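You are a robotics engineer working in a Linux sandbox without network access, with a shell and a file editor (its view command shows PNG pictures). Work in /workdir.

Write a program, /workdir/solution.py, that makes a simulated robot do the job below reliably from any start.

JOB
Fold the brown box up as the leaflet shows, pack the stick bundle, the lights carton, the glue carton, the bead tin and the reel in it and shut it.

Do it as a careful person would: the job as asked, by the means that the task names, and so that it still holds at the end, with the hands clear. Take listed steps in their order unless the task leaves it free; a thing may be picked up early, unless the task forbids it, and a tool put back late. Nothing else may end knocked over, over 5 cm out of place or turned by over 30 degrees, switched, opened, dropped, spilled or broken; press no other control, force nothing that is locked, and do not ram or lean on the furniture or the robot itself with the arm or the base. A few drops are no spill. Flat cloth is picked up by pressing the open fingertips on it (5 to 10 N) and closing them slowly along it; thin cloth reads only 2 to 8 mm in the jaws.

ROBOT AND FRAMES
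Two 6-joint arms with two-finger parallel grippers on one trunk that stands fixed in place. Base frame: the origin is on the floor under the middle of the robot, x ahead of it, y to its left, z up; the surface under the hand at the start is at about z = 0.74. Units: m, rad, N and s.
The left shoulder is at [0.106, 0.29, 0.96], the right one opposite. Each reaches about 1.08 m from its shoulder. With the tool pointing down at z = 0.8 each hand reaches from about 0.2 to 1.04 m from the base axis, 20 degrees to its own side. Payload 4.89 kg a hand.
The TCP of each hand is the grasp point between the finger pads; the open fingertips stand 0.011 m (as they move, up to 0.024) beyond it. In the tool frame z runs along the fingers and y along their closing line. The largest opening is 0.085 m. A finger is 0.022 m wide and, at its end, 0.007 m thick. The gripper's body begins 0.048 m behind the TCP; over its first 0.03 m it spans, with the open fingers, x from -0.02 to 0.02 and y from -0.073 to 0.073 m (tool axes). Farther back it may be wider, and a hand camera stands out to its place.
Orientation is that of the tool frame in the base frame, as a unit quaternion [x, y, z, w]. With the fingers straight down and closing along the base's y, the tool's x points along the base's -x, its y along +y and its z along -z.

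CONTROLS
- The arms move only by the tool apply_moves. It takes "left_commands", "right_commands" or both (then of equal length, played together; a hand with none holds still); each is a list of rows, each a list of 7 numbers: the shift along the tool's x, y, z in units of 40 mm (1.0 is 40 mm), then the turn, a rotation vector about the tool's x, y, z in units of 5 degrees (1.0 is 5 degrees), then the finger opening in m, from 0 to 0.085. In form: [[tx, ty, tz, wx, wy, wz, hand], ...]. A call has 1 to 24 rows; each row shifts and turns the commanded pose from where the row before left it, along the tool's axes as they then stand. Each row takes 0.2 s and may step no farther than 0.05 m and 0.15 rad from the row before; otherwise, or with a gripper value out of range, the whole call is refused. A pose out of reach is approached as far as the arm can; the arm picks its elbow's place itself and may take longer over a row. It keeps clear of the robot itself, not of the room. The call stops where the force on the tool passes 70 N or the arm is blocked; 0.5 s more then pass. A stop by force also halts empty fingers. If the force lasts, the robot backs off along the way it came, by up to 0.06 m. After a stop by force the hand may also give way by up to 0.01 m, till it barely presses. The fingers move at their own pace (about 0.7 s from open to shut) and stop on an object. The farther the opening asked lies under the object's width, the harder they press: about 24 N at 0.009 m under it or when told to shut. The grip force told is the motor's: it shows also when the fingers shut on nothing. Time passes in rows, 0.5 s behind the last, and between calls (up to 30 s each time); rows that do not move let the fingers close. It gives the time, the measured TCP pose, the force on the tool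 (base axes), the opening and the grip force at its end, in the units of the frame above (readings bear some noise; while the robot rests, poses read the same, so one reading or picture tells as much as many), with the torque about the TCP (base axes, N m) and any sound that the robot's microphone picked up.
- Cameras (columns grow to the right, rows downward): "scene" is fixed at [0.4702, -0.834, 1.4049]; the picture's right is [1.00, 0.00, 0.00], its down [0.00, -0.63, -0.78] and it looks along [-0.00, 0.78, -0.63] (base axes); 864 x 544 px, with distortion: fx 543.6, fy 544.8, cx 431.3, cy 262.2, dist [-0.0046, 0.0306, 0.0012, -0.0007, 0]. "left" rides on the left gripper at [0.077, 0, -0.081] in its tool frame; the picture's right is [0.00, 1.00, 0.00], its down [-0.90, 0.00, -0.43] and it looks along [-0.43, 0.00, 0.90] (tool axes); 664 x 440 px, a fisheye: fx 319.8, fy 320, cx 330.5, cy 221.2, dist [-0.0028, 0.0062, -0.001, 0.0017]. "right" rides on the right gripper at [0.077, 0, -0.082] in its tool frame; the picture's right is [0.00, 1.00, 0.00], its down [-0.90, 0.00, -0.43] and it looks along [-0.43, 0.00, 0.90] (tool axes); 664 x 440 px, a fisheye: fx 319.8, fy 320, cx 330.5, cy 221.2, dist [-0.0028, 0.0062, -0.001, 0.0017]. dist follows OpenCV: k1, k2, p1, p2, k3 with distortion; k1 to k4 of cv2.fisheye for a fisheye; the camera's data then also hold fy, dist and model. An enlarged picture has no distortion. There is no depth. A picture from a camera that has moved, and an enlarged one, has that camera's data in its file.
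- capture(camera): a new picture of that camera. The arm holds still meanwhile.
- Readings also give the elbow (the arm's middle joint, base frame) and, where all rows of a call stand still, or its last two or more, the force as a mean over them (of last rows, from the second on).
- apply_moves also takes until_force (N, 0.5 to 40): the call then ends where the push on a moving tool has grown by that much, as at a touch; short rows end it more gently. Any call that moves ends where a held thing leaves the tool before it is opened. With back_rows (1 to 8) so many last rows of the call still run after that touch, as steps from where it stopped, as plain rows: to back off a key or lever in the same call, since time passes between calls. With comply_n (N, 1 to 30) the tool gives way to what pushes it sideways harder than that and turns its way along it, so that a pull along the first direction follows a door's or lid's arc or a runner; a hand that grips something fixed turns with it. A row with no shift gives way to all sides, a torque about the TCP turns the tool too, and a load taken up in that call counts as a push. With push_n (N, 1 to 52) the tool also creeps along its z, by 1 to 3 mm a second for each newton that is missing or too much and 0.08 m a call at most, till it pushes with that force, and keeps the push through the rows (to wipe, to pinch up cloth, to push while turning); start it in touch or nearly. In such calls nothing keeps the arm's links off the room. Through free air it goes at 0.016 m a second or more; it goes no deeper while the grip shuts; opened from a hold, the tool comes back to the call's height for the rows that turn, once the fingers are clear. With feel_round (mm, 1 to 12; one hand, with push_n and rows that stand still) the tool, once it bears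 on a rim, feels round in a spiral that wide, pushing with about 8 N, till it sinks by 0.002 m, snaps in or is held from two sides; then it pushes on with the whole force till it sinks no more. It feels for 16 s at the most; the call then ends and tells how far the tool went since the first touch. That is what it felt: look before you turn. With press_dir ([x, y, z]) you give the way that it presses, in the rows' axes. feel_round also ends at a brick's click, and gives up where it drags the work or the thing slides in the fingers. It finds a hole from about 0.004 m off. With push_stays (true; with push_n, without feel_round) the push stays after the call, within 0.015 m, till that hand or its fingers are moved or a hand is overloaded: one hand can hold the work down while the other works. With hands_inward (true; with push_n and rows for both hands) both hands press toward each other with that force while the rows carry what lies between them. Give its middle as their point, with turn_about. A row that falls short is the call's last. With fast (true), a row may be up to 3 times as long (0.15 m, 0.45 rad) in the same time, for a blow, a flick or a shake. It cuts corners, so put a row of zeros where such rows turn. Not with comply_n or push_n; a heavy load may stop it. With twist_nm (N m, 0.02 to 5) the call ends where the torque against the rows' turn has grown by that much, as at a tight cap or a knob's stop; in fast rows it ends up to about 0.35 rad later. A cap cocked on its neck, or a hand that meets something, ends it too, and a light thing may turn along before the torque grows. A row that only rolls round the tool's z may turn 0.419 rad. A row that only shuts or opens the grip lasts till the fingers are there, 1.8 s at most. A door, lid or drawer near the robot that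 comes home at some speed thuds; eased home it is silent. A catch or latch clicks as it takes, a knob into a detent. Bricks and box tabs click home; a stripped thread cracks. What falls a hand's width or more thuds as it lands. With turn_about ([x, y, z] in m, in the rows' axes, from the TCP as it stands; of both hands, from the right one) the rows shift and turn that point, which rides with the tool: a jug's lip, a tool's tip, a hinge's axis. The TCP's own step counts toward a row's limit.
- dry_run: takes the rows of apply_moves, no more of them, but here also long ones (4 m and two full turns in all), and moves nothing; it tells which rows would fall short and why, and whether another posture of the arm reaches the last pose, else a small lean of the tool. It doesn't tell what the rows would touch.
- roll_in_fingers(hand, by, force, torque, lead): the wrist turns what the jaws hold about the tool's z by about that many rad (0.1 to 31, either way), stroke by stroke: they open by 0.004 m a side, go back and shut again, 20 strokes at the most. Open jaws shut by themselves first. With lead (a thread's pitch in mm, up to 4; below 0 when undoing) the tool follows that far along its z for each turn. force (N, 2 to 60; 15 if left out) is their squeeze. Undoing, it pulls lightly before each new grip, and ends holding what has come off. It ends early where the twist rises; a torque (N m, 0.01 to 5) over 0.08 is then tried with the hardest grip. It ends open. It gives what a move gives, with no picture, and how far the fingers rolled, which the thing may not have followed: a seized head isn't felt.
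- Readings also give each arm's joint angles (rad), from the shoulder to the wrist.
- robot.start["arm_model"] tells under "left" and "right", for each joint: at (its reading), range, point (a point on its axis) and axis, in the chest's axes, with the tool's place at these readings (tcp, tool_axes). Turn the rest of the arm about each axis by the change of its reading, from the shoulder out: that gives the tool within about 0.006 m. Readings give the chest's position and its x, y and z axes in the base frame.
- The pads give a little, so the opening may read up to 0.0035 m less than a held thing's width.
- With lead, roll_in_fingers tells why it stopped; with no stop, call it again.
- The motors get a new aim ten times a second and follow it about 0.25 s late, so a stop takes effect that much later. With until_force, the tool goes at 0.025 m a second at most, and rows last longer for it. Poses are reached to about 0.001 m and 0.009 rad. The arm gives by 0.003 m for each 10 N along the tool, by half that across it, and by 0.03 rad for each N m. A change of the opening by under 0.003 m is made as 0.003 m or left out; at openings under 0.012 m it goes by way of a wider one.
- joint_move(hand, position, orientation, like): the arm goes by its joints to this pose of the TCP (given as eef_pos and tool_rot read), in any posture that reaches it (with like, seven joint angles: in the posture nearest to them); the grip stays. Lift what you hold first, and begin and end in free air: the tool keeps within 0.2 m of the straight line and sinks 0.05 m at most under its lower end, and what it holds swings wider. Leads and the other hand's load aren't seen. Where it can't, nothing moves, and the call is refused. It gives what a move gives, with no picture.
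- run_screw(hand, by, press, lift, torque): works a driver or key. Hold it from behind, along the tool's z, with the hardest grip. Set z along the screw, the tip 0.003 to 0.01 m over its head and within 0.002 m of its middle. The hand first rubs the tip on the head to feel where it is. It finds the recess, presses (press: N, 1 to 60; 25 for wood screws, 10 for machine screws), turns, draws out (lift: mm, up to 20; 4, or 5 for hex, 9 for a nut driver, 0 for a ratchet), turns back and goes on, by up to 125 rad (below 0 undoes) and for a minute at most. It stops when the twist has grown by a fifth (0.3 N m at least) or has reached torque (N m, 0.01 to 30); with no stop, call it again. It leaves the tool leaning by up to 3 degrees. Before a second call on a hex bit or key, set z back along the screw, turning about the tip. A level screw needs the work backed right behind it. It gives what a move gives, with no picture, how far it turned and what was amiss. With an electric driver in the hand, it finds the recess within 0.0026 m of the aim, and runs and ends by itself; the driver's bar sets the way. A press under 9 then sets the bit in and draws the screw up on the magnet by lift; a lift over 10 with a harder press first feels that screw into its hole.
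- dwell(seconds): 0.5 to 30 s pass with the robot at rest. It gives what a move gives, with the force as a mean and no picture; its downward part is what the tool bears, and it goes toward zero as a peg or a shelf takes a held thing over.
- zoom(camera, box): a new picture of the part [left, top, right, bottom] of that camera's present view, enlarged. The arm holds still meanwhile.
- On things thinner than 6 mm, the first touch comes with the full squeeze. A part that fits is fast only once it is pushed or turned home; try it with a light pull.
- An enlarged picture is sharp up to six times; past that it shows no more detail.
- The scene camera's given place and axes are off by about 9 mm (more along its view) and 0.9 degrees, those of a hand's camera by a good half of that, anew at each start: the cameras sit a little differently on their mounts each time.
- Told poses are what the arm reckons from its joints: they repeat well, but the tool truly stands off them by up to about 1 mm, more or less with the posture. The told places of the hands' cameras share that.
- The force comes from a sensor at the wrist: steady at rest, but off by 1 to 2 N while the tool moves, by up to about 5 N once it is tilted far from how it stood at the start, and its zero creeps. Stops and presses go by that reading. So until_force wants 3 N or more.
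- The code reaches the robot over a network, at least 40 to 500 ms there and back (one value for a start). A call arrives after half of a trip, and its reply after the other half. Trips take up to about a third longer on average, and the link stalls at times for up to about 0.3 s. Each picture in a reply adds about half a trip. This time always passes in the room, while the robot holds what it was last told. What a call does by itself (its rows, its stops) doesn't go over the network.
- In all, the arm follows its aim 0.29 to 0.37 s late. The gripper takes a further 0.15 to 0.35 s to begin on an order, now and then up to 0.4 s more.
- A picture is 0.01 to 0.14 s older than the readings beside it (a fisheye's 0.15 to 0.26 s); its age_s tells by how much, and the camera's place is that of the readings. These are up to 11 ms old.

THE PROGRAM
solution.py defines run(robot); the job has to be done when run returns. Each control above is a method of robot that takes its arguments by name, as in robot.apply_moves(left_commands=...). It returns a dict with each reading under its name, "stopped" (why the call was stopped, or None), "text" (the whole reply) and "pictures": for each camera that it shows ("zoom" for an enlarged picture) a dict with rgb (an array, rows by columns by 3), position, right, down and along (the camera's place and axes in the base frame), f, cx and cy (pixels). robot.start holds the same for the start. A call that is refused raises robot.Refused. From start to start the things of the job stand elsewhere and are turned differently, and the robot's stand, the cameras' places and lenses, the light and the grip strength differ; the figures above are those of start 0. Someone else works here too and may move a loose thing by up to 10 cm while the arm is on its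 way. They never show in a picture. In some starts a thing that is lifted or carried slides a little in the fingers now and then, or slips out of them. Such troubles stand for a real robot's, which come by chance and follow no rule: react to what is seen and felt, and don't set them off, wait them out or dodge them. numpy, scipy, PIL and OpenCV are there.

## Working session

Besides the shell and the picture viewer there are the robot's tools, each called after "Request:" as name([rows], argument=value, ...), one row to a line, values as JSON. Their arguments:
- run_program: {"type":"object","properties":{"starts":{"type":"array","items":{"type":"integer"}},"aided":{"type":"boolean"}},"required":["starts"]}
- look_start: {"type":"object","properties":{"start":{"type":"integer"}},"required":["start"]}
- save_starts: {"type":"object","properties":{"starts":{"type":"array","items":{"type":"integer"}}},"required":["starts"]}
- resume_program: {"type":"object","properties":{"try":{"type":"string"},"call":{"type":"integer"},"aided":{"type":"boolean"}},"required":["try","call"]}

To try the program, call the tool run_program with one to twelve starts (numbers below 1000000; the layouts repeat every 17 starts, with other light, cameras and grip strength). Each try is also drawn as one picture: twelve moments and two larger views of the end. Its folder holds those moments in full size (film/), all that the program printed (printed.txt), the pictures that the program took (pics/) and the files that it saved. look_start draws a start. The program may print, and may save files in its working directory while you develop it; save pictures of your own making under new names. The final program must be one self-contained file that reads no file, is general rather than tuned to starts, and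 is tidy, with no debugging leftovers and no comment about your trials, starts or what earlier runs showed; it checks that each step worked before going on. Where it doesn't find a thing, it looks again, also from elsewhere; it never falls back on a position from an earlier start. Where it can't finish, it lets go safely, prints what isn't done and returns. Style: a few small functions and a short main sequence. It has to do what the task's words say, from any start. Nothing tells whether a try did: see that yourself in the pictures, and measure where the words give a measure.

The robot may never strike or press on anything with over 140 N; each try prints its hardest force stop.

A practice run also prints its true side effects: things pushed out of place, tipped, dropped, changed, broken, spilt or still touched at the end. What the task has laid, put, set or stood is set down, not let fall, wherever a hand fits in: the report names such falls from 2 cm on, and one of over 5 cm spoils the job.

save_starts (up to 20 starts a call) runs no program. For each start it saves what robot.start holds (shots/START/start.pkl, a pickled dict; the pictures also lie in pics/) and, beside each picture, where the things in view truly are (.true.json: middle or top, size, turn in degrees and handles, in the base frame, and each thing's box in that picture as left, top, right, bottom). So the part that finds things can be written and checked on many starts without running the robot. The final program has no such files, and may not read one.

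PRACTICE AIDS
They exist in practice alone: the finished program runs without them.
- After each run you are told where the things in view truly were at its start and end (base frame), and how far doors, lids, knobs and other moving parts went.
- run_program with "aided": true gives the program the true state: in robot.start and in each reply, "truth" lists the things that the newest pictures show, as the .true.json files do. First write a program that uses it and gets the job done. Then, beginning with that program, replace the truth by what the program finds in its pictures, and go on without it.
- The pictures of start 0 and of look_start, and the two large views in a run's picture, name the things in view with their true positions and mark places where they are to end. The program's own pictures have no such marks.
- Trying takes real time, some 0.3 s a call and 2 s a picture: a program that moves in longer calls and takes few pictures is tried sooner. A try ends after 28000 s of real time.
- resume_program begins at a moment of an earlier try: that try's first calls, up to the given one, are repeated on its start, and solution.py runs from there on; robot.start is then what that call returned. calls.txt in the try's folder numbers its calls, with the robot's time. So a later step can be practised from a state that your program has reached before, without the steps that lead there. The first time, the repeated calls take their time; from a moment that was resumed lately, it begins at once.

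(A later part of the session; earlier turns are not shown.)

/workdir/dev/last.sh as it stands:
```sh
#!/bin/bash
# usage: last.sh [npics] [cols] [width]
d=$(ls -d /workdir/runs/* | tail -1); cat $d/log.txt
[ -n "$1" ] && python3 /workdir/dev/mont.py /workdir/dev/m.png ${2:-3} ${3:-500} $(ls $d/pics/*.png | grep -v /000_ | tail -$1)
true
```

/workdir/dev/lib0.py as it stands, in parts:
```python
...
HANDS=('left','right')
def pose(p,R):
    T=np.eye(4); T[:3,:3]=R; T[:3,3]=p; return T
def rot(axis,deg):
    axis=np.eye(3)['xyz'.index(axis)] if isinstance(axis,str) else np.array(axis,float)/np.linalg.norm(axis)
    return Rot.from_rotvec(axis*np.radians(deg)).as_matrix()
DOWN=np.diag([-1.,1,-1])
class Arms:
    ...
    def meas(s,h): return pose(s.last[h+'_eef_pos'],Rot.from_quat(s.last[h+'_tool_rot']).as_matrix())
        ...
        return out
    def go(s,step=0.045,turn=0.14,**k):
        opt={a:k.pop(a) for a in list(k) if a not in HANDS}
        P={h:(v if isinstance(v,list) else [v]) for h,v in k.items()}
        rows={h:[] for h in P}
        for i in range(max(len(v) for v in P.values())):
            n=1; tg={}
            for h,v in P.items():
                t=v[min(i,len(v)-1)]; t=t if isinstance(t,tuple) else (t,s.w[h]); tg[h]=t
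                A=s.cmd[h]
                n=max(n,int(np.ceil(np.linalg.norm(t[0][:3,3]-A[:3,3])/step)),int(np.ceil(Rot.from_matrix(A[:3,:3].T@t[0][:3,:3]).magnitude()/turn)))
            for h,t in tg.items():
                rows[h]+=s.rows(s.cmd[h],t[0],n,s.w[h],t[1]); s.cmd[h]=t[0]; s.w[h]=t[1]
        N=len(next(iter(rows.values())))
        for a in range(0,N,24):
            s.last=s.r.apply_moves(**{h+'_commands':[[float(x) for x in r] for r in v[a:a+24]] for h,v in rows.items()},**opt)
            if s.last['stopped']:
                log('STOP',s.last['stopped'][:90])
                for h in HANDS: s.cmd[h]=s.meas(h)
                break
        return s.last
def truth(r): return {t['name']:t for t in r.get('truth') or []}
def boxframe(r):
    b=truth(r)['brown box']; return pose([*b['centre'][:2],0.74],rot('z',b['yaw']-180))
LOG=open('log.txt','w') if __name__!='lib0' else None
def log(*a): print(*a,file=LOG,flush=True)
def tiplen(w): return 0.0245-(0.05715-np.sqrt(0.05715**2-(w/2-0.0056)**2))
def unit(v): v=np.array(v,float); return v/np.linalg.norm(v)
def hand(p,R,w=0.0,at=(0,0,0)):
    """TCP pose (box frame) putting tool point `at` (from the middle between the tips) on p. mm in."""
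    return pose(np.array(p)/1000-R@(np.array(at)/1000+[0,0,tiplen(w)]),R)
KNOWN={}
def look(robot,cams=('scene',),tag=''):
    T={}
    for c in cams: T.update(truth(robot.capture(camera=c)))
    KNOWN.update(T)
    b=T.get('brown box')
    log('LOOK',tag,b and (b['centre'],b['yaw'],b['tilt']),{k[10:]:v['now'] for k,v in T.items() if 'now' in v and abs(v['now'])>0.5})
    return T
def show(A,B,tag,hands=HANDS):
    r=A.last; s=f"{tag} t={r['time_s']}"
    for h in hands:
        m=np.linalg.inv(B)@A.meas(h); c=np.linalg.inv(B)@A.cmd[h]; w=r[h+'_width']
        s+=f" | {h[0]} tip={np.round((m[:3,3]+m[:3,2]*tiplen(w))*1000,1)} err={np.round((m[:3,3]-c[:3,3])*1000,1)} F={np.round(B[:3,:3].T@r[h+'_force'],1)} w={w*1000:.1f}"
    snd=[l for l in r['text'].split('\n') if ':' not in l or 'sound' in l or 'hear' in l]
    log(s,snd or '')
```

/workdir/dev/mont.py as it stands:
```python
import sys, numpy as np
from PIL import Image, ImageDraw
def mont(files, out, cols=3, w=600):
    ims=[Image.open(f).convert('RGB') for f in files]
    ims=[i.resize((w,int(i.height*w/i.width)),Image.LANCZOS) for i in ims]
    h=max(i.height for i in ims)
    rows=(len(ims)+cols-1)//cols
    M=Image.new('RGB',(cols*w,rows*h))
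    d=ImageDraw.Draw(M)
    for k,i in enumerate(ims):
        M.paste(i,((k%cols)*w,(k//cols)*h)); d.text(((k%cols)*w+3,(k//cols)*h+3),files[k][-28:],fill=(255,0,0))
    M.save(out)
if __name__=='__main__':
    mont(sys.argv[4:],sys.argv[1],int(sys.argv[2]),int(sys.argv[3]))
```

```bash
cd /workdir
python3 - <<'E'
s=open('dev/lib0.py').read()
a=s.index("    def go(s"); b=s.index("def truth")
s=s[:a]+'''    def go(s,step=0.045,turn=0.14,**k):
        opt={a:k.pop(a) for a in list(k) if a not in HANDS}
        P={h:(v if isinstance(v,list) else [v]) for h,v in k.items()}
        path={h:[] for h in P}; cur={h:(s.cmd[h],s.w[h]) for h in P}
        for i in range(max(len(v) for v in P.values())):
            n=1; tg={}
            for h,v in P.items():
                t=v[min(i,len(v)-1)]; t=t if isinstance(t,tuple) else (t,cur[h][1]); tg[h]=t
                A=cur[h][0]
                n=max(n,int(np.ceil(np.linalg.norm(t[0][:3,3]-A[:3,3])/step)),int(np.ceil(Rot.from_matrix(A[:3,:3].T@t[0][:3,:3]).magnitude()/turn)))
            for h,t in tg.items():
                A=cur[h][0]; rv=Rot.from_matrix(A[:3,:3].T@t[0][:3,:3]).as_rotvec()
                path[h]+=[(pose(A[:3,3]+(t[0][:3,3]-A[:3,3])*u,A[:3,:3]@Rot.from_rotvec(rv*u).as_matrix()),t[1]) for u in np.arange(1,n+1)/n]; cur[h]=t
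        while len(next(iter(path.values()))):
            rows={}
            for h,v in path.items():
                A=s.cmd[h]; rows[h+'_commands']=[]
                for T,w in v[:24]:
                    D=np.linalg.inv(A)@T; A=T
                    rows[h+'_commands'].append([float(x) for x in (*(D[:3,3]/0.04),*(np.degrees(Rot.from_matrix(D[:3,:3]).as_rotvec())/5),w)])
            s.last=s.r.apply_moves(**rows,**opt); why=s.last['stopped']; n=24
            for h,v in path.items(): s.cmd[h],s.w[h]=v[:24][-1]
            if why:
                log('STOP',why[:160]); held={h:s.cmd[h] for h in HANDS if h not in path}
                for h in HANDS: s.cmd[h]=s.meas(h)
                if 'left the tool' not in why: break
                n=int(why.split('row ')[1].split()[0])-1
                for h,T in held.items(): path[h]=[(T,s.w[h])]*len(next(iter(path.values())))
            path={h:v[n:] for h,v in path.items()}
        return s.last
'''+s[b:]
open('dev/lib0.py','w').write(s)
E
cat > dev/e1.py <<'E'
def run(robot):
    A=Arms(robot); B=boxframe(robot.start)
    RL=rot('x',-35)@rot('z',-90)@DOWN; R0=DOWN
    w=0.03; cA=(-11,21.5,0); cB=(-11,-21.5,0)
    def R(psi,phi,tau): return rot('z',-psi)@rot('x',phi)@rot('y',-tau)@R0
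    R1=R(3,0,0)
    A.go(left=[(B@hand([60,10,200],RL),0.0),B@hand([60,10,15],RL)],right=[(B@hand([-140,10,200],R1,w,cA),w),B@hand([-140,10,10],R1,w,cA)])
    A.go(left=B@hand([60,10,-4],RL),right=B@hand([-138,10,-0.7],R1,w,cA),step=0.004)
    x=-129.5
    A.go(right=B@hand([x,10,-0.7],R1,w,cA),step=0.003); show(A,B,'edge',['right'])
    A.go(right=[B@hand([x,10,-0.7+43*np.sin(np.radians(p))],R(3,p,0),w,cA) for p in (3,6,9)]+[B@hand([x-2,10,7],R(-5,9,5),w,cA)]); show(A,B,'yaw',['right'])
    hx=-80.5
    def arc(d,r=42,Rr=R(0,0,15),at=(-11,0,0),y=-10):
        a=np.radians(d); return B@hand([hx-r*np.cos(a)-1.5*np.sin(a),y,1.5+r*np.sin(a)-1.5*np.cos(a)],Rr,w,at)
    A.go(right=[arc(8,46,R(-10,9,15),cB,-32),arc(20,44,R(-10,9,20),cB,-32),arc(35,42,R(-10,0,20),cB,-32),arc(45)],step=0.006); show(A,B,'45',['right'])
    for top,hold in ((90,0),(130,0),(130,0),(130,0),(130,10),(130,30)):
        A.go(right=[arc(a) for a in np.linspace(60,top,6)],step=0.01); show(A,B,f'arc{top}',['right']); look(robot,('right',),'held')
        if hold: A.last=robot.dwell(seconds=hold); show(A,B,'dwell',['right'])
        if top==130 and hold==30:
            for a in (115,100,90,80):
                A.go(right=arc(a),step=0.01); show(A,B,f'back{a}',['right'])
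        A.go(right=[arc(a) for a in np.linspace(min(top,80) if hold==30 else top,35,6)],step=0.01); look(robot,('right',),'released')
    look(robot)
E
cat dev/lib0.py dev/e1.py > solution.py
```

```text
(no output)
```

Request:
run_program(starts=[10], aided=true)

```text
start 10: the program ran to its end; ended at 91 s after 36 calls; force stops 0; side effects: kit box is still touched; picture: runs/012_start10/film.png
truly, at the start (base frame, m): brown box middle [0.464, -0.13, 0.741], turned 179.0 degrees; stick bundle middle [0.568, 0.344, 0.754], turned -45.0 degrees; brown box inside top [0.464, -0.132, 0.743], turned 179.0 degrees; lights carton middle [0.517, 0.293, 0.754], turned -45.0 degrees; glue carton middle [0.471, 0.246, 0.753], turned -45.0 degrees; bead tin middle [0.394, 0.228, 0.753], turned -45.0 degrees; reel middle [0.454, 0.169, 0.754], turned -45.0 degrees; brown box left side middle [0.571, -0.131, 0.741], turned to -0.0 degrees (shut 90.0, open 0.0); brown box left back ear middle [0.57, -0.243, 0.741], turned to 0.0 degrees (shut 90.0, open 0.0); brown box left front ear middle [0.572, -0.019, 0.741], turned to -0.0 degrees (shut 90.0, open 0.0); brown box back wall middle [0.463, -0.242, 0.741], turned to -0.0 degrees (shut 90.0, open 0.0); brown box leaflet middle [0.779, -0.181, 0.873], turned -104.0 degrees; brown box front wall middle [0.465, -0.018, 0.741], turned to -0.0 degrees (shut 90.0, open 0.0); brown box wall top middle [0.465, 0.011, 0.741], turned to -0.0 degrees (shut 90.0, open 0.0); brown box right side middle [0.356, -0.129, 0.741], turned to -0.0 degrees (shut 90.0, open 0.0); brown box inner wall middle [0.465, 0.04, 0.741], turned to -0.0 degrees (shut 90.0, open 0.0)
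truly, at the end (base frame, m): brown box middle [0.467, -0.131, 0.741], turned -180.0 degrees; stick bundle middle [0.568, 0.344, 0.754], turned -45.0 degrees; brown box inside top [0.467, -0.133, 0.743], turned -180.0 degrees; lights carton middle [0.517, 0.293, 0.754], turned -45.0 degrees; glue carton middle [0.471, 0.246, 0.753], turned -45.0 degrees; bead tin middle [0.394, 0.228, 0.753], turned -45.0 degrees; reel middle [0.454, 0.169, 0.754], turned -45.0 degrees; brown box right side middle [0.379, -0.132, 0.766], turned to 74.0 degrees (shut 90.0, open 0.0); brown box left side middle [0.575, -0.131, 0.742], turned to 0.3 degrees (shut 90.0, open 0.0); brown box left front ear middle [0.574, -0.018, 0.742], turned to 0.0 degrees (shut 90.0, open 0.0); brown box front wall middle [0.467, -0.019, 0.742], turned to 0.1 degrees (shut 90.0, open 0.0); brown box right back ear middle [0.38, -0.244, 0.766], turned to 0.0 degrees (shut 90.0, open 0.0); brown box right front ear middle [0.378, -0.019, 0.766], turned to 0.0 degrees (shut 90.0, open 0.0); brown box wall top middle [0.466, 0.01, 0.742], turned to -0.0 degrees (shut 90.0, open 0.0); brown box left back ear middle [0.575, -0.242, 0.742], turned to 0.1 degrees (shut 90.0, open 0.0); brown box back wall middle [0.468, -0.244, 0.741], turned to 0.1 degrees (shut 90.0, open 0.0)
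truly, parts that move: brown box left side turns from 90 (shut) to 0 (open) degrees: -0 at the start, -0 to 0.3 on the way, 0.3 at the end; brown box left back ear turns from 90 (shut) to 0 (open) degrees: 0 at the start, 0 to 0.1 on the way, 0.1 at the end; brown box left front ear turns from 90 (shut) to 0 (open) degrees: -0 at the start, -0 to -0 on the way, 0 at the end; brown box back wall turns from 90 (shut) to 0 (open) degrees: -0 at the start, -0 to 0.1 on the way, 0.1 at the end; brown box front wall turns from 90 (shut) to 0 (open) degrees: -0 at the start, -0 to 0.1 on the way, 0.1 at the end; brown box wall top turns from 90 (shut) to 0 (open) degrees: -0 at the start, -0 to -0 on the way, -0 at the end; brown box right side turns from 90 (shut) to 0 (open) degrees: -0 at the start, -0 to 125.1 on the way, 74 at the end; brown box inner wall turns from 90 (shut) to 0 (open) degrees: -0 at the start, -0 to -0 on the way, -0 at the end
```

```bash
cd /workdir; dev/last.sh 6
```

```text
edge t=7.2 | r tip=[-144.1  -10.7    0.4] err=[-2.3  0.3  1.1] F=[-8.3 -1.   1.5] w=29.9 
yaw t=8.9 | r tip=[-143.2  -12.     3.7] err=[-2.5 -0.1  1. ] F=[-7.3  1.7  2.4] w=29.9 
45 t=11.4 | r tip=[-124.8  -10.2   28.5] err=[-2.9 -0.2  1.2] F=[-7.9 -0.6  2.2] w=29.9 
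arc90 t=13.5 | r tip=[-93.5 -10.1  41.5] err=[-0.8 -0.1  0.8] F=[-3.9  0.3  1.9] w=29.9 
LOOK held ([0.468, -0.131, 0.741], -180.0, 0) {'right side': 85.1}
LOOK released ([0.468, -0.131, 0.741], -180.0, 0) {'right side': 41.6}
arc130 t=18.8 | r tip=[-65.3  -9.6  34. ] err=[-0.   0.4  2.2] F=[-1.9  1.4  3.4] w=30.2 
LOOK held ([0.468, -0.131, 0.741], -180.0, 0) {'right side': 124.7}
LOOK released ([0.468, -0.131, 0.741], -180.0, 0) {'right side': 63.5}
arc130 t=25.0 | r tip=[-65.3  -9.7  33.7] err=[-0.   0.3  1.9] F=[-1.5  1.3  3. ] w=30.2 
LOOK held ([0.468, -0.131, 0.741], -180.0, 0) {'right side': 124.8}
LOOK released ([0.467, -0.131, 0.741], -180.0, 0) {'right side': 67.0}
arc130 t=31.3 | r tip=[-65.4  -9.9  33.9] err=[-0.1  0.   2.1] F=[-1.9  1.8  2.4] w=30.2 
LOOK held ([0.467, -0.131, 0.741], -180.0, 0) {'right side': 125.1}
LOOK released ([0.467, -0.131, 0.741], -180.0, 0) {'right side': 69.3}
arc130 t=37.6 | r tip=[-65.   -9.9  34.3] err=[0.3 0.1 2.5] F=[-1.7  1.6  2.6] w=30.2 
LOOK held ([0.467, -0.131, 0.741], -180.0, 0) {'right side': 125.1}
dwell t=48.2 | r tip=[-65.1 -10.   34.3] err=[ 0.2 -0.   2.5] F=[-1.3  1.5  2.7] w=30.2 
LOOK released ([0.467, -0.131, 0.741], -180.0, 0) {'right side': 74.0}
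arc130 t=54.4 | r tip=[-65.1  -9.8  34.4] err=[0.2 0.2 2.6] F=[-2.5  1.   1.3] w=30.2 
LOOK held ([0.467, -0.131, 0.741], -180.0, 0) {'right side': 124.8}
dwell t=85.1 | r tip=[-65.1  -9.9  34.4] err=[0.2 0.1 2.6] F=[-2.   0.4  1.3] w=30.2 
back115 t=86.2 | r tip=[-74.6 -10.1  39.2] err=[ 0.1 -0.1  1.8] F=[-0.9  0.2  0. ] w=29.9 
back100 t=87.3 | r tip=[-84.9 -10.2  42.4] err=[ 0.4 -0.2  2.1] F=[-0.1  0.2 -0.3] w=29.9 
back90 t=88.2 | r tip=[-92.  -10.1  42.6] err=[ 0.6 -0.   1.9] F=[ 0.1 -0.1 -0.3] w=29.9 
back80 t=89.2 | r tip=[-98.9  -9.8  41.9] err=[1.  0.2 2.1] F=[0.6 0.  0.2] w=29.9 
LOOK released ([0.467, -0.131, 0.741], -180.0, 0) {'right side': 74.0}
LOOK  ([0.467, -0.131, 0.741], -180.0, 0) {'right side': 74.0}
```

```bash
cd /workdir
mkdir -p src; cat > src/10_motion.py <<'E'
import cv2
import numpy as np
from scipy.optimize import least_squares
from scipy.spatial.transform import Rotation

HANDS = ("left", "right")
DOWN = np.diag([-1.0, 1.0, -1.0])


class Failed(Exception):
    """A step that could not be done."""


# ---------------------------------------------------------------- poses (mm, degrees)

def sin(degrees):
    return np.sin(np.radians(degrees))


def cos(degrees):
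    return np.cos(np.radians(degrees))


def rot(axis, degrees):
    return Rotation.from_euler(axis, degrees, degrees=True).as_matrix()


def pose(position=(0, 0, 0), rotation=np.eye(3)):
    matrix = np.eye(4)
    matrix[:3, :3], matrix[:3, 3] = rotation, position
    return matrix


def carry(frame, points):
    return np.asarray(points, float) @ frame[:3, :3].T + frame[:3, 3]


def tip_length(opening):
    """How far the fingertips stand beyond the TCP."""
    return np.sqrt(57.15 ** 2 - (opening / 2 - 5.6) ** 2) - 32.65


def tips(frame, point, rotation, opening, at=(0, 0, 0)):
    """Waypoint that puts `at` (tool axes, from midway between the fingertips) on a point of a frame."""
    tcp = np.asarray(point, float) - rotation @ (np.asarray(at, float) + [0, 0, tip_length(opening)])
    return frame @ pose(tcp, rotation), opening


def shifted(waypoint, by):
    return pose(by) @ waypoint[0], waypoint[1]


# ---------------------------------------------------------------- the arms

class Arms:
    """Turns lists of waypoints (TCP pose, opening) into rows and keeps the commanded poses."""

    def __init__(self, robot):
        self.robot = robot
        self.reading = robot.start
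        self.aim = {h: (self.tcp(h), min(85.0, self.opening(h))) for h in HANDS}

    def tcp(self, hand):
        rotation = Rotation.from_quat(self.reading[hand + "_tool_rot"]).as_matrix()
        return pose(1000 * np.array(self.reading[hand + "_eef_pos"]), rotation)

    def opening(self, hand):
        return 1000 * self.reading[hand + "_width"]

    def force(self, hand):
        return np.array(self.reading[hand + "_force"])

    def wait(self, seconds):
        self.reading = self.robot.dwell(seconds=seconds)

    def go(self, step=40.0, touch=None, **paths):
        """Move through the waypoints, `step` mm a row. With `touch` (N), tell whether a touch ended it."""
        rows = self._spread({h: p if isinstance(p, list) else [p] for h, p in paths.items()}, step)
        options = {"until_force": touch} if touch else {}
        while rows:
            commands = {h + "_commands": self._commands(h, [r[h] for r in rows[:24]]) for h in rows[0]}
            self.reading = self.robot.apply_moves(**commands, **options)
            why = self.reading["stopped"]
            self.aim.update(rows[:24][-1])
            if not why:
                rows = rows[24:]
                continue
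            log("STOP", why[:150])
            idle = dict(self.aim)
            self.aim = {h: (self.tcp(h), self.aim[h][1]) for h in HANDS}
            if touch and "as much as was asked" in why:
                return True
            if "left the tool" not in why:
                raise Failed("a move was stopped: " + why)
            rows = [{**idle, **r} for r in rows[int(why.split("row ")[1].split()[0]) - 1:]]
        return False

    def _spread(self, paths, step):
        rows, now = [], {h: self.aim[h] for h in paths}
        for k in range(max(map(len, paths.values()))):
            goal = {h: p[min(k, len(p) - 1)] for h, p in paths.items()}
            shift = {h: goal[h][0][:3, 3] - now[h][0][:3, 3] for h in paths}
            turn = {h: Rotation.from_matrix(now[h][0][:3, :3].T @ goal[h][0][:3, :3]) for h in paths}
            count = 1 + int(max(max(np.linalg.norm(shift[h]) / step, turn[h].magnitude() / 0.14) for h in paths))
            for part in np.arange(1, count + 1) / count:
                rows.append({h: (pose(now[h][0][:3, 3] + part * shift[h],
                                      now[h][0][:3, :3] @ (turn[h] ** part).as_matrix()),
                                 now[h][1] + part * (goal[h][1] - now[h][1])) for h in paths})
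            now = goal
        return rows

    def _commands(self, hand, waypoints):
        commands, before = [], self.aim[hand][0]
        for matrix, opening in waypoints:
            change, before = np.linalg.inv(before) @ matrix, matrix
            turn = Rotation.from_matrix(change[:3, :3]).as_rotvec(degrees=True)
            commands.append([*map(float, change[:3, 3] / 40), *map(float, turn / 5),
                             float(np.clip(opening, 0, 85)) / 1000])
        return commands

    def over(self, hand, waypoint, height=900.0):
        """Path that rises to a height, crosses over and comes down on a waypoint."""
        def raised(w):
            return shifted(w, (0, 0, max(0.0, height - w[0][2, 3])))
        return [raised(self.aim[hand]), raised(waypoint), waypoint]

E
cat > dev/devlib.py <<'E'
import pickle
np.set_printoptions(suppress=True,precision=2,linewidth=200)
LOG=open('log.txt','w')
def log(*a): print(*a,file=LOG,flush=True)
def truth(r): return {t['name']:t for t in r.get('truth') or []}
PIV={'brown box left side':(81.3,0),'brown box right side':(-81.3,0),'brown box front wall':(0,86.7),'brown box back wall':(0,-86.7)}
def true_frame(T):
    b=T['brown box']; P=[(0,0)]; Q=[b['centre'][:2]]
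    for k,p in PIV.items():
        if k in T: P.append(p); Q.append(T[k]['pivot'][:2])
    P=np.array(P,float); Q=np.array(Q)*1000
    def res(x): return np.r_[(P@rot('z',x[2])[:2,:2].T+x[:2]-Q).ravel(),x[2]-(b['yaw']-180)]
    x=least_squares(res,[*Q[0],b['yaw']-180]).x
    return pose([x[0],x[1],740],rot('z',x[2]))
NSHOT=[0]
def peek(A,cams=('scene',),tag=''):
    T={}
    for c in cams:
        r=A.robot.capture(camera=c); T.update(truth(r))
    b=T.get('brown box')
    log('LOOK',tag,b and (b['centre'],b['yaw'],b['tilt']),{k[10:]:v['now'] for k,v in T.items() if 'now' in v and abs(v['now'])>0.7})
    return T
def show(A,B,tag,hands=HANDS):
    r=A.reading; s=f"{tag} t={r['time_s']}"
    for h in hands:
        m=np.linalg.inv(B)@A.tcp(h); c=np.linalg.inv(B)@A.aim[h][0]; w=A.opening(h)
        s+=f" | {h[0]} tip={np.round((m[:3,3]+m[:3,2]*tip_length(w)),1)} err={np.round((m[:3,3]-c[:3,3]),1)} F={np.round(B[:3,:3].T@A.force(h),1)} w={w:.1f}"
    snd=[l[:150] for l in r['text'].split('\n') if not l.startswith(('time_s','left_','right_','chest','left joints','right joints'))]
    log(s,snd or '')
E
cat > src/40_fold.py <<'E'

# ---------------------------------------------------------------- folding

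CARD = 3.0
SIDE_X, WALL_Y, EAR_Y = 81.3, 86.7, 83.2


def hold(arms, box, hand, x, y, opening=40.0, camera_up=True):
    """Press the base on the table, with the hand leaning away to its own side."""
    side = 1 if hand == "left" else -1
    rotation = rot("x", -35 * side) @ rot("z", 90 * side * (1 if camera_up else -1)) @ DOWN
    arms.go(**{hand: arms.over(hand, tips(box, (x, y, 22), rotation, opening))})
    arms.go(step=5, **{hand: tips(box, (x, y, -2.5), rotation, opening)})


def withdraw(arms, hand, height=940.0):
    waypoint = arms.aim[hand]
    arms.go(step=20, **{hand: shifted(waypoint, (0, 0, max(0.0, height - waypoint[0][2, 3])))})


class Scoop:
    """Gets two fingers under a panel that lies flat, and swings it about its crease.

    The frame lies on the table under the crease, its x pointing from the free edge to the crease."""

    def __init__(self, arms, hand, frame, reach, opening, flip=False):
        self.arms, self.hand, self.frame, self.reach, self.opening = arms, hand, frame, reach, opening
        self.span = opening + 13
        self.sign = -1 if flip else 1

    def at(self, x, z, yaw=0.0, roll=0.0, lean=0.0, finger=0.0, depth=0.0, y=0.0):
        rotation = rot("z", -yaw) @ rot("x", roll) @ rot("y", -lean) @ rot("z", 90 - 90 * self.sign) @ DOWN
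        point = (-11 * self.sign, finger * self.span / 2 * self.sign, -depth)
        return tips(self.frame, (x, y + (finger - 1) * self.span / 2, z), rotation, self.opening, point)

    def on_arc(self, angle, radius=None, **how):
        radius = radius or self.reach
        return self.at(-radius * cos(angle) - 1.5 * sin(angle), 1.5 + radius * sin(angle) - 1.5 * cos(angle), **how)

    def go(self, path, step=6.0):
        self.arms.go(step=step, **{self.hand: path})

    def push(self):
        return -(self.frame[:3, 0] @ self.arms.force(self.hand))

    def get_under(self):
        """One finger drags the edge up by friction while the other stays low and swings in under it."""
        first = {"yaw": 4.0, "finger": 1}
        self.go(self.arms.over(self.hand, self.at(-self.reach - 7, 10, **first)), 40)
        self.go(self.at(-self.reach - 6, -0.8, **first), 4)
        idle, x = self.push(), -self.reach + 1.5
        for _ in range(6):
            self.go(self.at(x, -0.8, **first), 3)
            show(self.arms, self.frame, "edge", [self.hand])
            missing = 6.5 - (self.push() - idle)
            if missing < 1:
                break
            x += min(missing / 3, 1.5)
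        roll = np.degrees(np.arcsin(7 / self.span))
        self.go([self.at(x, -0.8 + 7 * k / 3, roll=roll * k / 3, **first) for k in (1, 2, 3)]
                + [self.at(x - 2, 7.5, yaw=-6, roll=roll, lean=6, finger=1)])
        show(self.arms, self.frame, "under", [self.hand])
        self.frame = self.frame @ pose((x + self.reach - 2.5, 0, 0))
        low = {"finger": -1, "yaw": -10, "depth": 6}
        self.go([self.on_arc(np.degrees(height / self.reach), roll=r, lean=lean, **low)
                 for height, r, lean in ((10, roll, 12), (16, roll, 22), (24, 0, 25))])
        show(self.arms, self.frame, "lifted", [self.hand])


def fold_side(arms, box, side):
    hold(arms, box, "left", -45 * side, 15, opening=0, camera_up=False)
    frame = box @ pose((side * SIDE_X, 15, 0), rot("z", 90 + 90 * side))
    scoop = Scoop(arms, "right", frame, 51.5, 30, flip=side > 0)
    scoop.get_under()
    scoop.go([scoop.on_arc(40, lean=25, depth=7), scoop.on_arc(55, lean=20, depth=10), scoop.on_arc(70, lean=18, depth=12)])
    show(arms, box, "70")
    scoop.go([scoop.on_arc(a, 40, lean=15) for a in (85, 100, 115, 128, 138, 146)], 8)
    show(arms, box, "top")
    peek(arms, ["right"], "held")
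    arms.wait(12)
    scoop.go([scoop.on_arc(a, 40, lean=15) for a in (125, 105, 85, 65)], 10)
    withdraw(arms, "right")
    peek(arms, ["right"], "released")
    withdraw(arms, "left")


def fold_ear(arms, box, hand, side, end):
    def at(angle, z=27.0):
        inward, along = 32 * sin(angle) - 14 * cos(angle), 32 * cos(angle) + 14 * sin(angle)
        return tips(box, (side * (SIDE_X + 5 - inward), end * (EAR_Y + along), z), DOWN, 0)
    arms.go(**{hand: arms.over(hand, at(-25), 850)})
    arms.go(step=8, **{hand: [at(a) for a in range(-10, 141, 15)]})
    show(arms, box, "ear")
    peek(arms, [hand], "held")
    arms.wait(10)
    arms.go(step=12, **{hand: [at(a) for a in (120, 100, 80, 60)] + [at(60, 90)]})

E
cat > dev/main.py <<'E'
def view(A,B,hand='right',x=-20,y=0,z=170,tag='view'):
    A.go(**{hand:A.over(hand,tips(B,(x,y,z),DOWN@rot('y',15),85))})
    T=peek(A,[hand],tag); return true_frame(T)
def park(A,B,hand):
    s=1 if hand=='left' else -1
    A.go(**{hand:A.over(hand,tips(B,(0,s*280,220),DOWN,A.aim[hand][1]))})
def run(robot):
    A=Arms(robot); B=true_frame(truth(robot.start))
    B=view(A,B); park(A,B,'right')
    for side in (-1,1):
        fold_side(A,B,side); park(A,B,'left'); B=view(A,B); park(A,B,'right')
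    for hand,other,end in (('left','right',1),('right','left',-1)):
        hold(A,B,other,0,-end*50)
        for side in (-1,1): fold_ear(A,B,hand,side,end)
        withdraw(A,hand); withdraw(A,other); park(A,B,'left'); B=view(A,B); park(A,B,'right')
    peek(A)
    A.wait(0.5)
E
cat > dev/build.sh <<'E'
#!/bin/bash
cd /workdir; cat src/[0-8]*.py dev/devlib.py ${1:-dev/main.py} > solution.py; python3 -m py_compile solution.py
E
chmod +x dev/build.sh; dev/build.sh
```

```text
(no output)
```

Request:
run_program(starts=[10], aided=true)

```text
start 10: the program ran to its end; ended at 235 s after 83 calls; force stops 0; side effects: none; picture: runs/013_start10/film.png
truly, at the start (base frame, m): brown box middle [0.464, -0.13, 0.741], turned 179.0 degrees; stick bundle middle [0.568, 0.344, 0.754], turned -45.0 degrees; brown box inside top [0.464, -0.132, 0.743], turned 179.0 degrees; lights carton middle [0.517, 0.293, 0.754], turned -45.0 degrees; glue carton middle [0.471, 0.246, 0.753], turned -45.0 degrees; bead tin middle [0.394, 0.228, 0.753], turned -45.0 degrees; reel middle [0.454, 0.169, 0.754], turned -45.0 degrees; brown box left side middle [0.571, -0.131, 0.741], turned to -0.0 degrees (shut 90.0, open 0.0); brown box left back ear middle [0.57, -0.243, 0.741], turned to 0.0 degrees (shut 90.0, open 0.0); brown box left front ear middle [0.572, -0.019, 0.741], turned to -0.0 degrees (shut 90.0, open 0.0); brown box back wall middle [0.463, -0.242, 0.741], turned to -0.0 degrees (shut 90.0, open 0.0); brown box leaflet middle [0.779, -0.181, 0.873], turned -104.0 degrees; brown box front wall middle [0.465, -0.018, 0.741], turned to -0.0 degrees (shut 90.0, open 0.0); brown box wall top middle [0.465, 0.011, 0.741], turned to -0.0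 degrees (shut 90.0, open 0.0); brown box right side middle [0.356, -0.129, 0.741], turned to -0.0 degrees (shut 90.0, open 0.0); brown box inner wall middle [0.465, 0.04, 0.741], turned to -0.0 degrees (shut 90.0, open 0.0)
truly, at the end (base frame, m): brown box middle [0.466, -0.131, 0.741], turned 179.0 degrees; stick bundle middle [0.568, 0.344, 0.754], turned -45.0 degrees; brown box inside top [0.466, -0.133, 0.743], turned 179.0 degrees; lights carton middle [0.517, 0.293, 0.754], turned -45.0 degrees; glue carton middle [0.471, 0.246, 0.753], turned -45.0 degrees; bead tin middle [0.394, 0.228, 0.753], turned -45.0 degrees; reel middle [0.454, 0.169, 0.754], turned -45.0 degrees; brown box lid flap middle [0.462, -0.452, 0.742], turned to 0.0 degrees (shut 90.0, open 0.0); brown box lid middle [0.463, -0.35, 0.742], turned to -0.0 degrees (shut 90.0, open 0.0); brown box right lid wing middle [0.366, -0.352, 0.742], turned to 0.0 degrees (shut 90.0, open 0.0); brown box left lid wing middle [0.56, -0.355, 0.742], turned to 0.0 degrees (shut 90.0, open 0.0); brown box inner wall middle [0.468, 0.039, 0.742], turned to -0.0 degrees (shut 90.0, open 0.0); green picking tray middle [0.498, 0.273, 0.745], turned -45.0 degrees; brown box wall top middle [0.468, 0.01, 0.742], turned to -0.0 degrees (shut 90.0, open 0.0); brown box back wall middle [0.465, -0.243, 0.742], turned to 0.0 degrees (shut 90.0, open 0.0); brown box front wall middle [0.467, -0.019, 0.742], turned to 0.0 degrees (shut 90.0, open 0.0)
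truly, parts that move: brown box left side turns from 90 (shut) to 0 (open) degrees: -0 at the start, -0 to 2 on the way, 0.1 at the end; brown box left back ear turns from 90 (shut) to 0 (open) degrees: 0 at the start, 0 to 0.2 on the way, 0.1 at the end; brown box left front ear turns from 90 (shut) to 0 (open) degrees: -0 at the start, -0 to -0 on the way, 0 at the end; brown box back wall turns from 90 (shut) to 0 (open) degrees: -0 at the start, -0 to 0.2 on the way, 0 at the end; brown box front wall turns from 90 (shut) to 0 (open) degrees: -0 at the start, -0 to -0 on the way, 0 at the end; brown box wall top turns from 90 (shut) to 0 (open) degrees: -0 at the start, -0 to -0 on the way, -0 at the end; brown box right side turns from 90 (shut) to 0 (open) degrees: -0 at the start, -0 to 2.3 on the way, 0.5 at the end; brown box inner wall turns from 90 (shut) to 0 (open) degrees: -0 at the start, -0 to -0 on the way, -0 at the end
```

```bash
cd /workdir; dev/last.sh 12 4 450
```

```text
LOOK view ([0.464, -0.13, 0.741], 179.0, 0) {}
edge t=17.0 | r tip=[-63.4 -19.9   0. ] err=[-0.9  0.8  0.9] F=[-1.2  1.2  3.2] w=29.5 
edge t=18.0 | r tip=[-62.9 -20.1   0.1] err=[-1.9  0.5  0.9] F=[-3.9  0.7  3.3] w=29.9 
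edge t=18.9 | r tip=[-62.5 -20.4  -0.1] err=[-2.5  0.2  0.7] F=[-6.9 -1.3  4.8] w=29.9 
under t=20.8 | r tip=[-61.8 -22.4   3.5] err=[-3.4 -0.3  0.7] F=[-8.6  0.3  5. ] w=29.9 
lifted t=22.8 | r tip=[-58.1 -22.7  13. ] err=[-0.4  0.4 -0.2] F=[0.8 0.  0.2] w=29.9 
70 t=25.3 | l tip=[45.9 14.9  8.6] err=[ 0.7  0.1 10.9] F=[-3.6  1.3 24.2] w=0.0 | r tip=[-106.3   -5.8   34.8] err=[-0.8  0.6  0.3] F=[0.6 0.1 0.1] w=29.9 
top t=28.0 | l tip=[45.9 14.9  8.6] err=[ 0.7  0.1 10.9] F=[-3.6  0.9 23.7] w=0.0 | r tip=[-58.7  -5.6  22.1] err=[-0.7  0.9 -0.1] F=[0.4 0.2 0.5] w=29.5 
LOOK held ([0.465, -0.13, 0.741], 179.0, 0) {}
LOOK released ([0.465, -0.13, 0.741], 179.0, 0) {}
LOOK view ([0.465, -0.13, 0.741], 179.0, 0) {}
edge t=68.4 | r tip=[-63.7 -21.2  -0. ] err=[-1.1 -0.5  0.8] F=[-6.1 -1.6  3.8] w=30.2 
under t=70.1 | r tip=[-63.5 -22.8   3.8] err=[-2.5 -0.7  1. ] F=[-9.5  0.6  3.3] w=30.2 
lifted t=72.0 | r tip=[-56.6 -23.5  12.4] err=[ 1.1 -0.5 -0.8] F=[-0.8  0.9 -0.7] w=30.2 
70 t=74.6 | l tip=[-45.7  15.5   8.6] err=[-0.7  0.7 11. ] F=[-4.3  2.2 25.7] w=0.0 | r tip=[107.   36.7  33.6] err=[-1.1  0.1 -1. ] F=[ 0.5 -0.3 -0.8] w=30.2 
top t=77.3 | l tip=[-45.6  15.4   8.6] err=[-0.6  0.6 11. ] F=[-4.5  2.6 25.9] w=0.0 | r tip=[60. 37. 21.] err=[-0.6  0.4 -1.3] F=[ 0.  -0.1 -0.3] w=30.2 
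LOOK held ([0.465, -0.13, 0.741], 179.0, 0) {}
LOOK released ([0.465, -0.13, 0.741], 179.0, 0) {}
LOOK view ([0.465, -0.13, 0.741], 179.0, 0) {}
ear t=120.0 | l tip=[-55.9  68.3  28.3] err=[-0.9  0.7  1.3] F=[ 0.8  0.2 -0.9] w=0.0 | r tip=[  0.5 -49.6   8.6] err=[ 0.7  0.3 10.5] F=[-2.5  5.8 37.5] w=42.8 
LOOK held ([0.465, -0.13, 0.741], 179.0, 0) {}
ear t=141.7 | l tip=[53.7 68.8 28.5] err=[-1.3  1.2  1.5] F=[ 0.7  1.  -0.2] w=0.0 | r tip=[  0.7 -49.8   8.6] err=[ 0.8  0.1 10.5] F=[-2.1  4.9 37.7] w=42.8 
LOOK held ([0.466, -0.131, 0.741], 179.0, 0) {}
STOP stopped in row 4 (right hand): the held thing left the tool; the commanded pose is now the measured one
LOOK view ([0.466, -0.131, 0.741], 179.0, 0) {}
ear t=184.5 | l tip=[-0.1 50.6  8.5] err=[ 0.   0.5 10.6] F=[-3.9  1.5 25.6] w=42.5 | r tip=[-55.  -67.3  27.2] err=[-0.2  0.4  0.2] F=[ 0.2  0.  -0.4] w=0.0 
LOOK held ([0.466, -0.131, 0.741], 179.0, 0) {}
ear t=206.1 | l tip=[ 0.1 50.4  8.5] err=[ 0.1  0.4 10.6] F=[-3.8  0.8 25.5] w=42.1 | r tip=[ 54.8 -67.8  27.9] err=[-0.4 -0.   0.9] F=[ 0.2 -0.1  0. ] w=0.0 
LOOK held ([0.466, -0.131, 0.741], 179.0, 0) {}
STOP stopped in row 4 (left hand): the held thing left the tool; the commanded pose is now the measured one
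LOOK view ([0.466, -0.131, 0.741], 179.0, 0) {}
LOOK  ([0.466, -0.131, 0.741], 179.0, 0) {}
```

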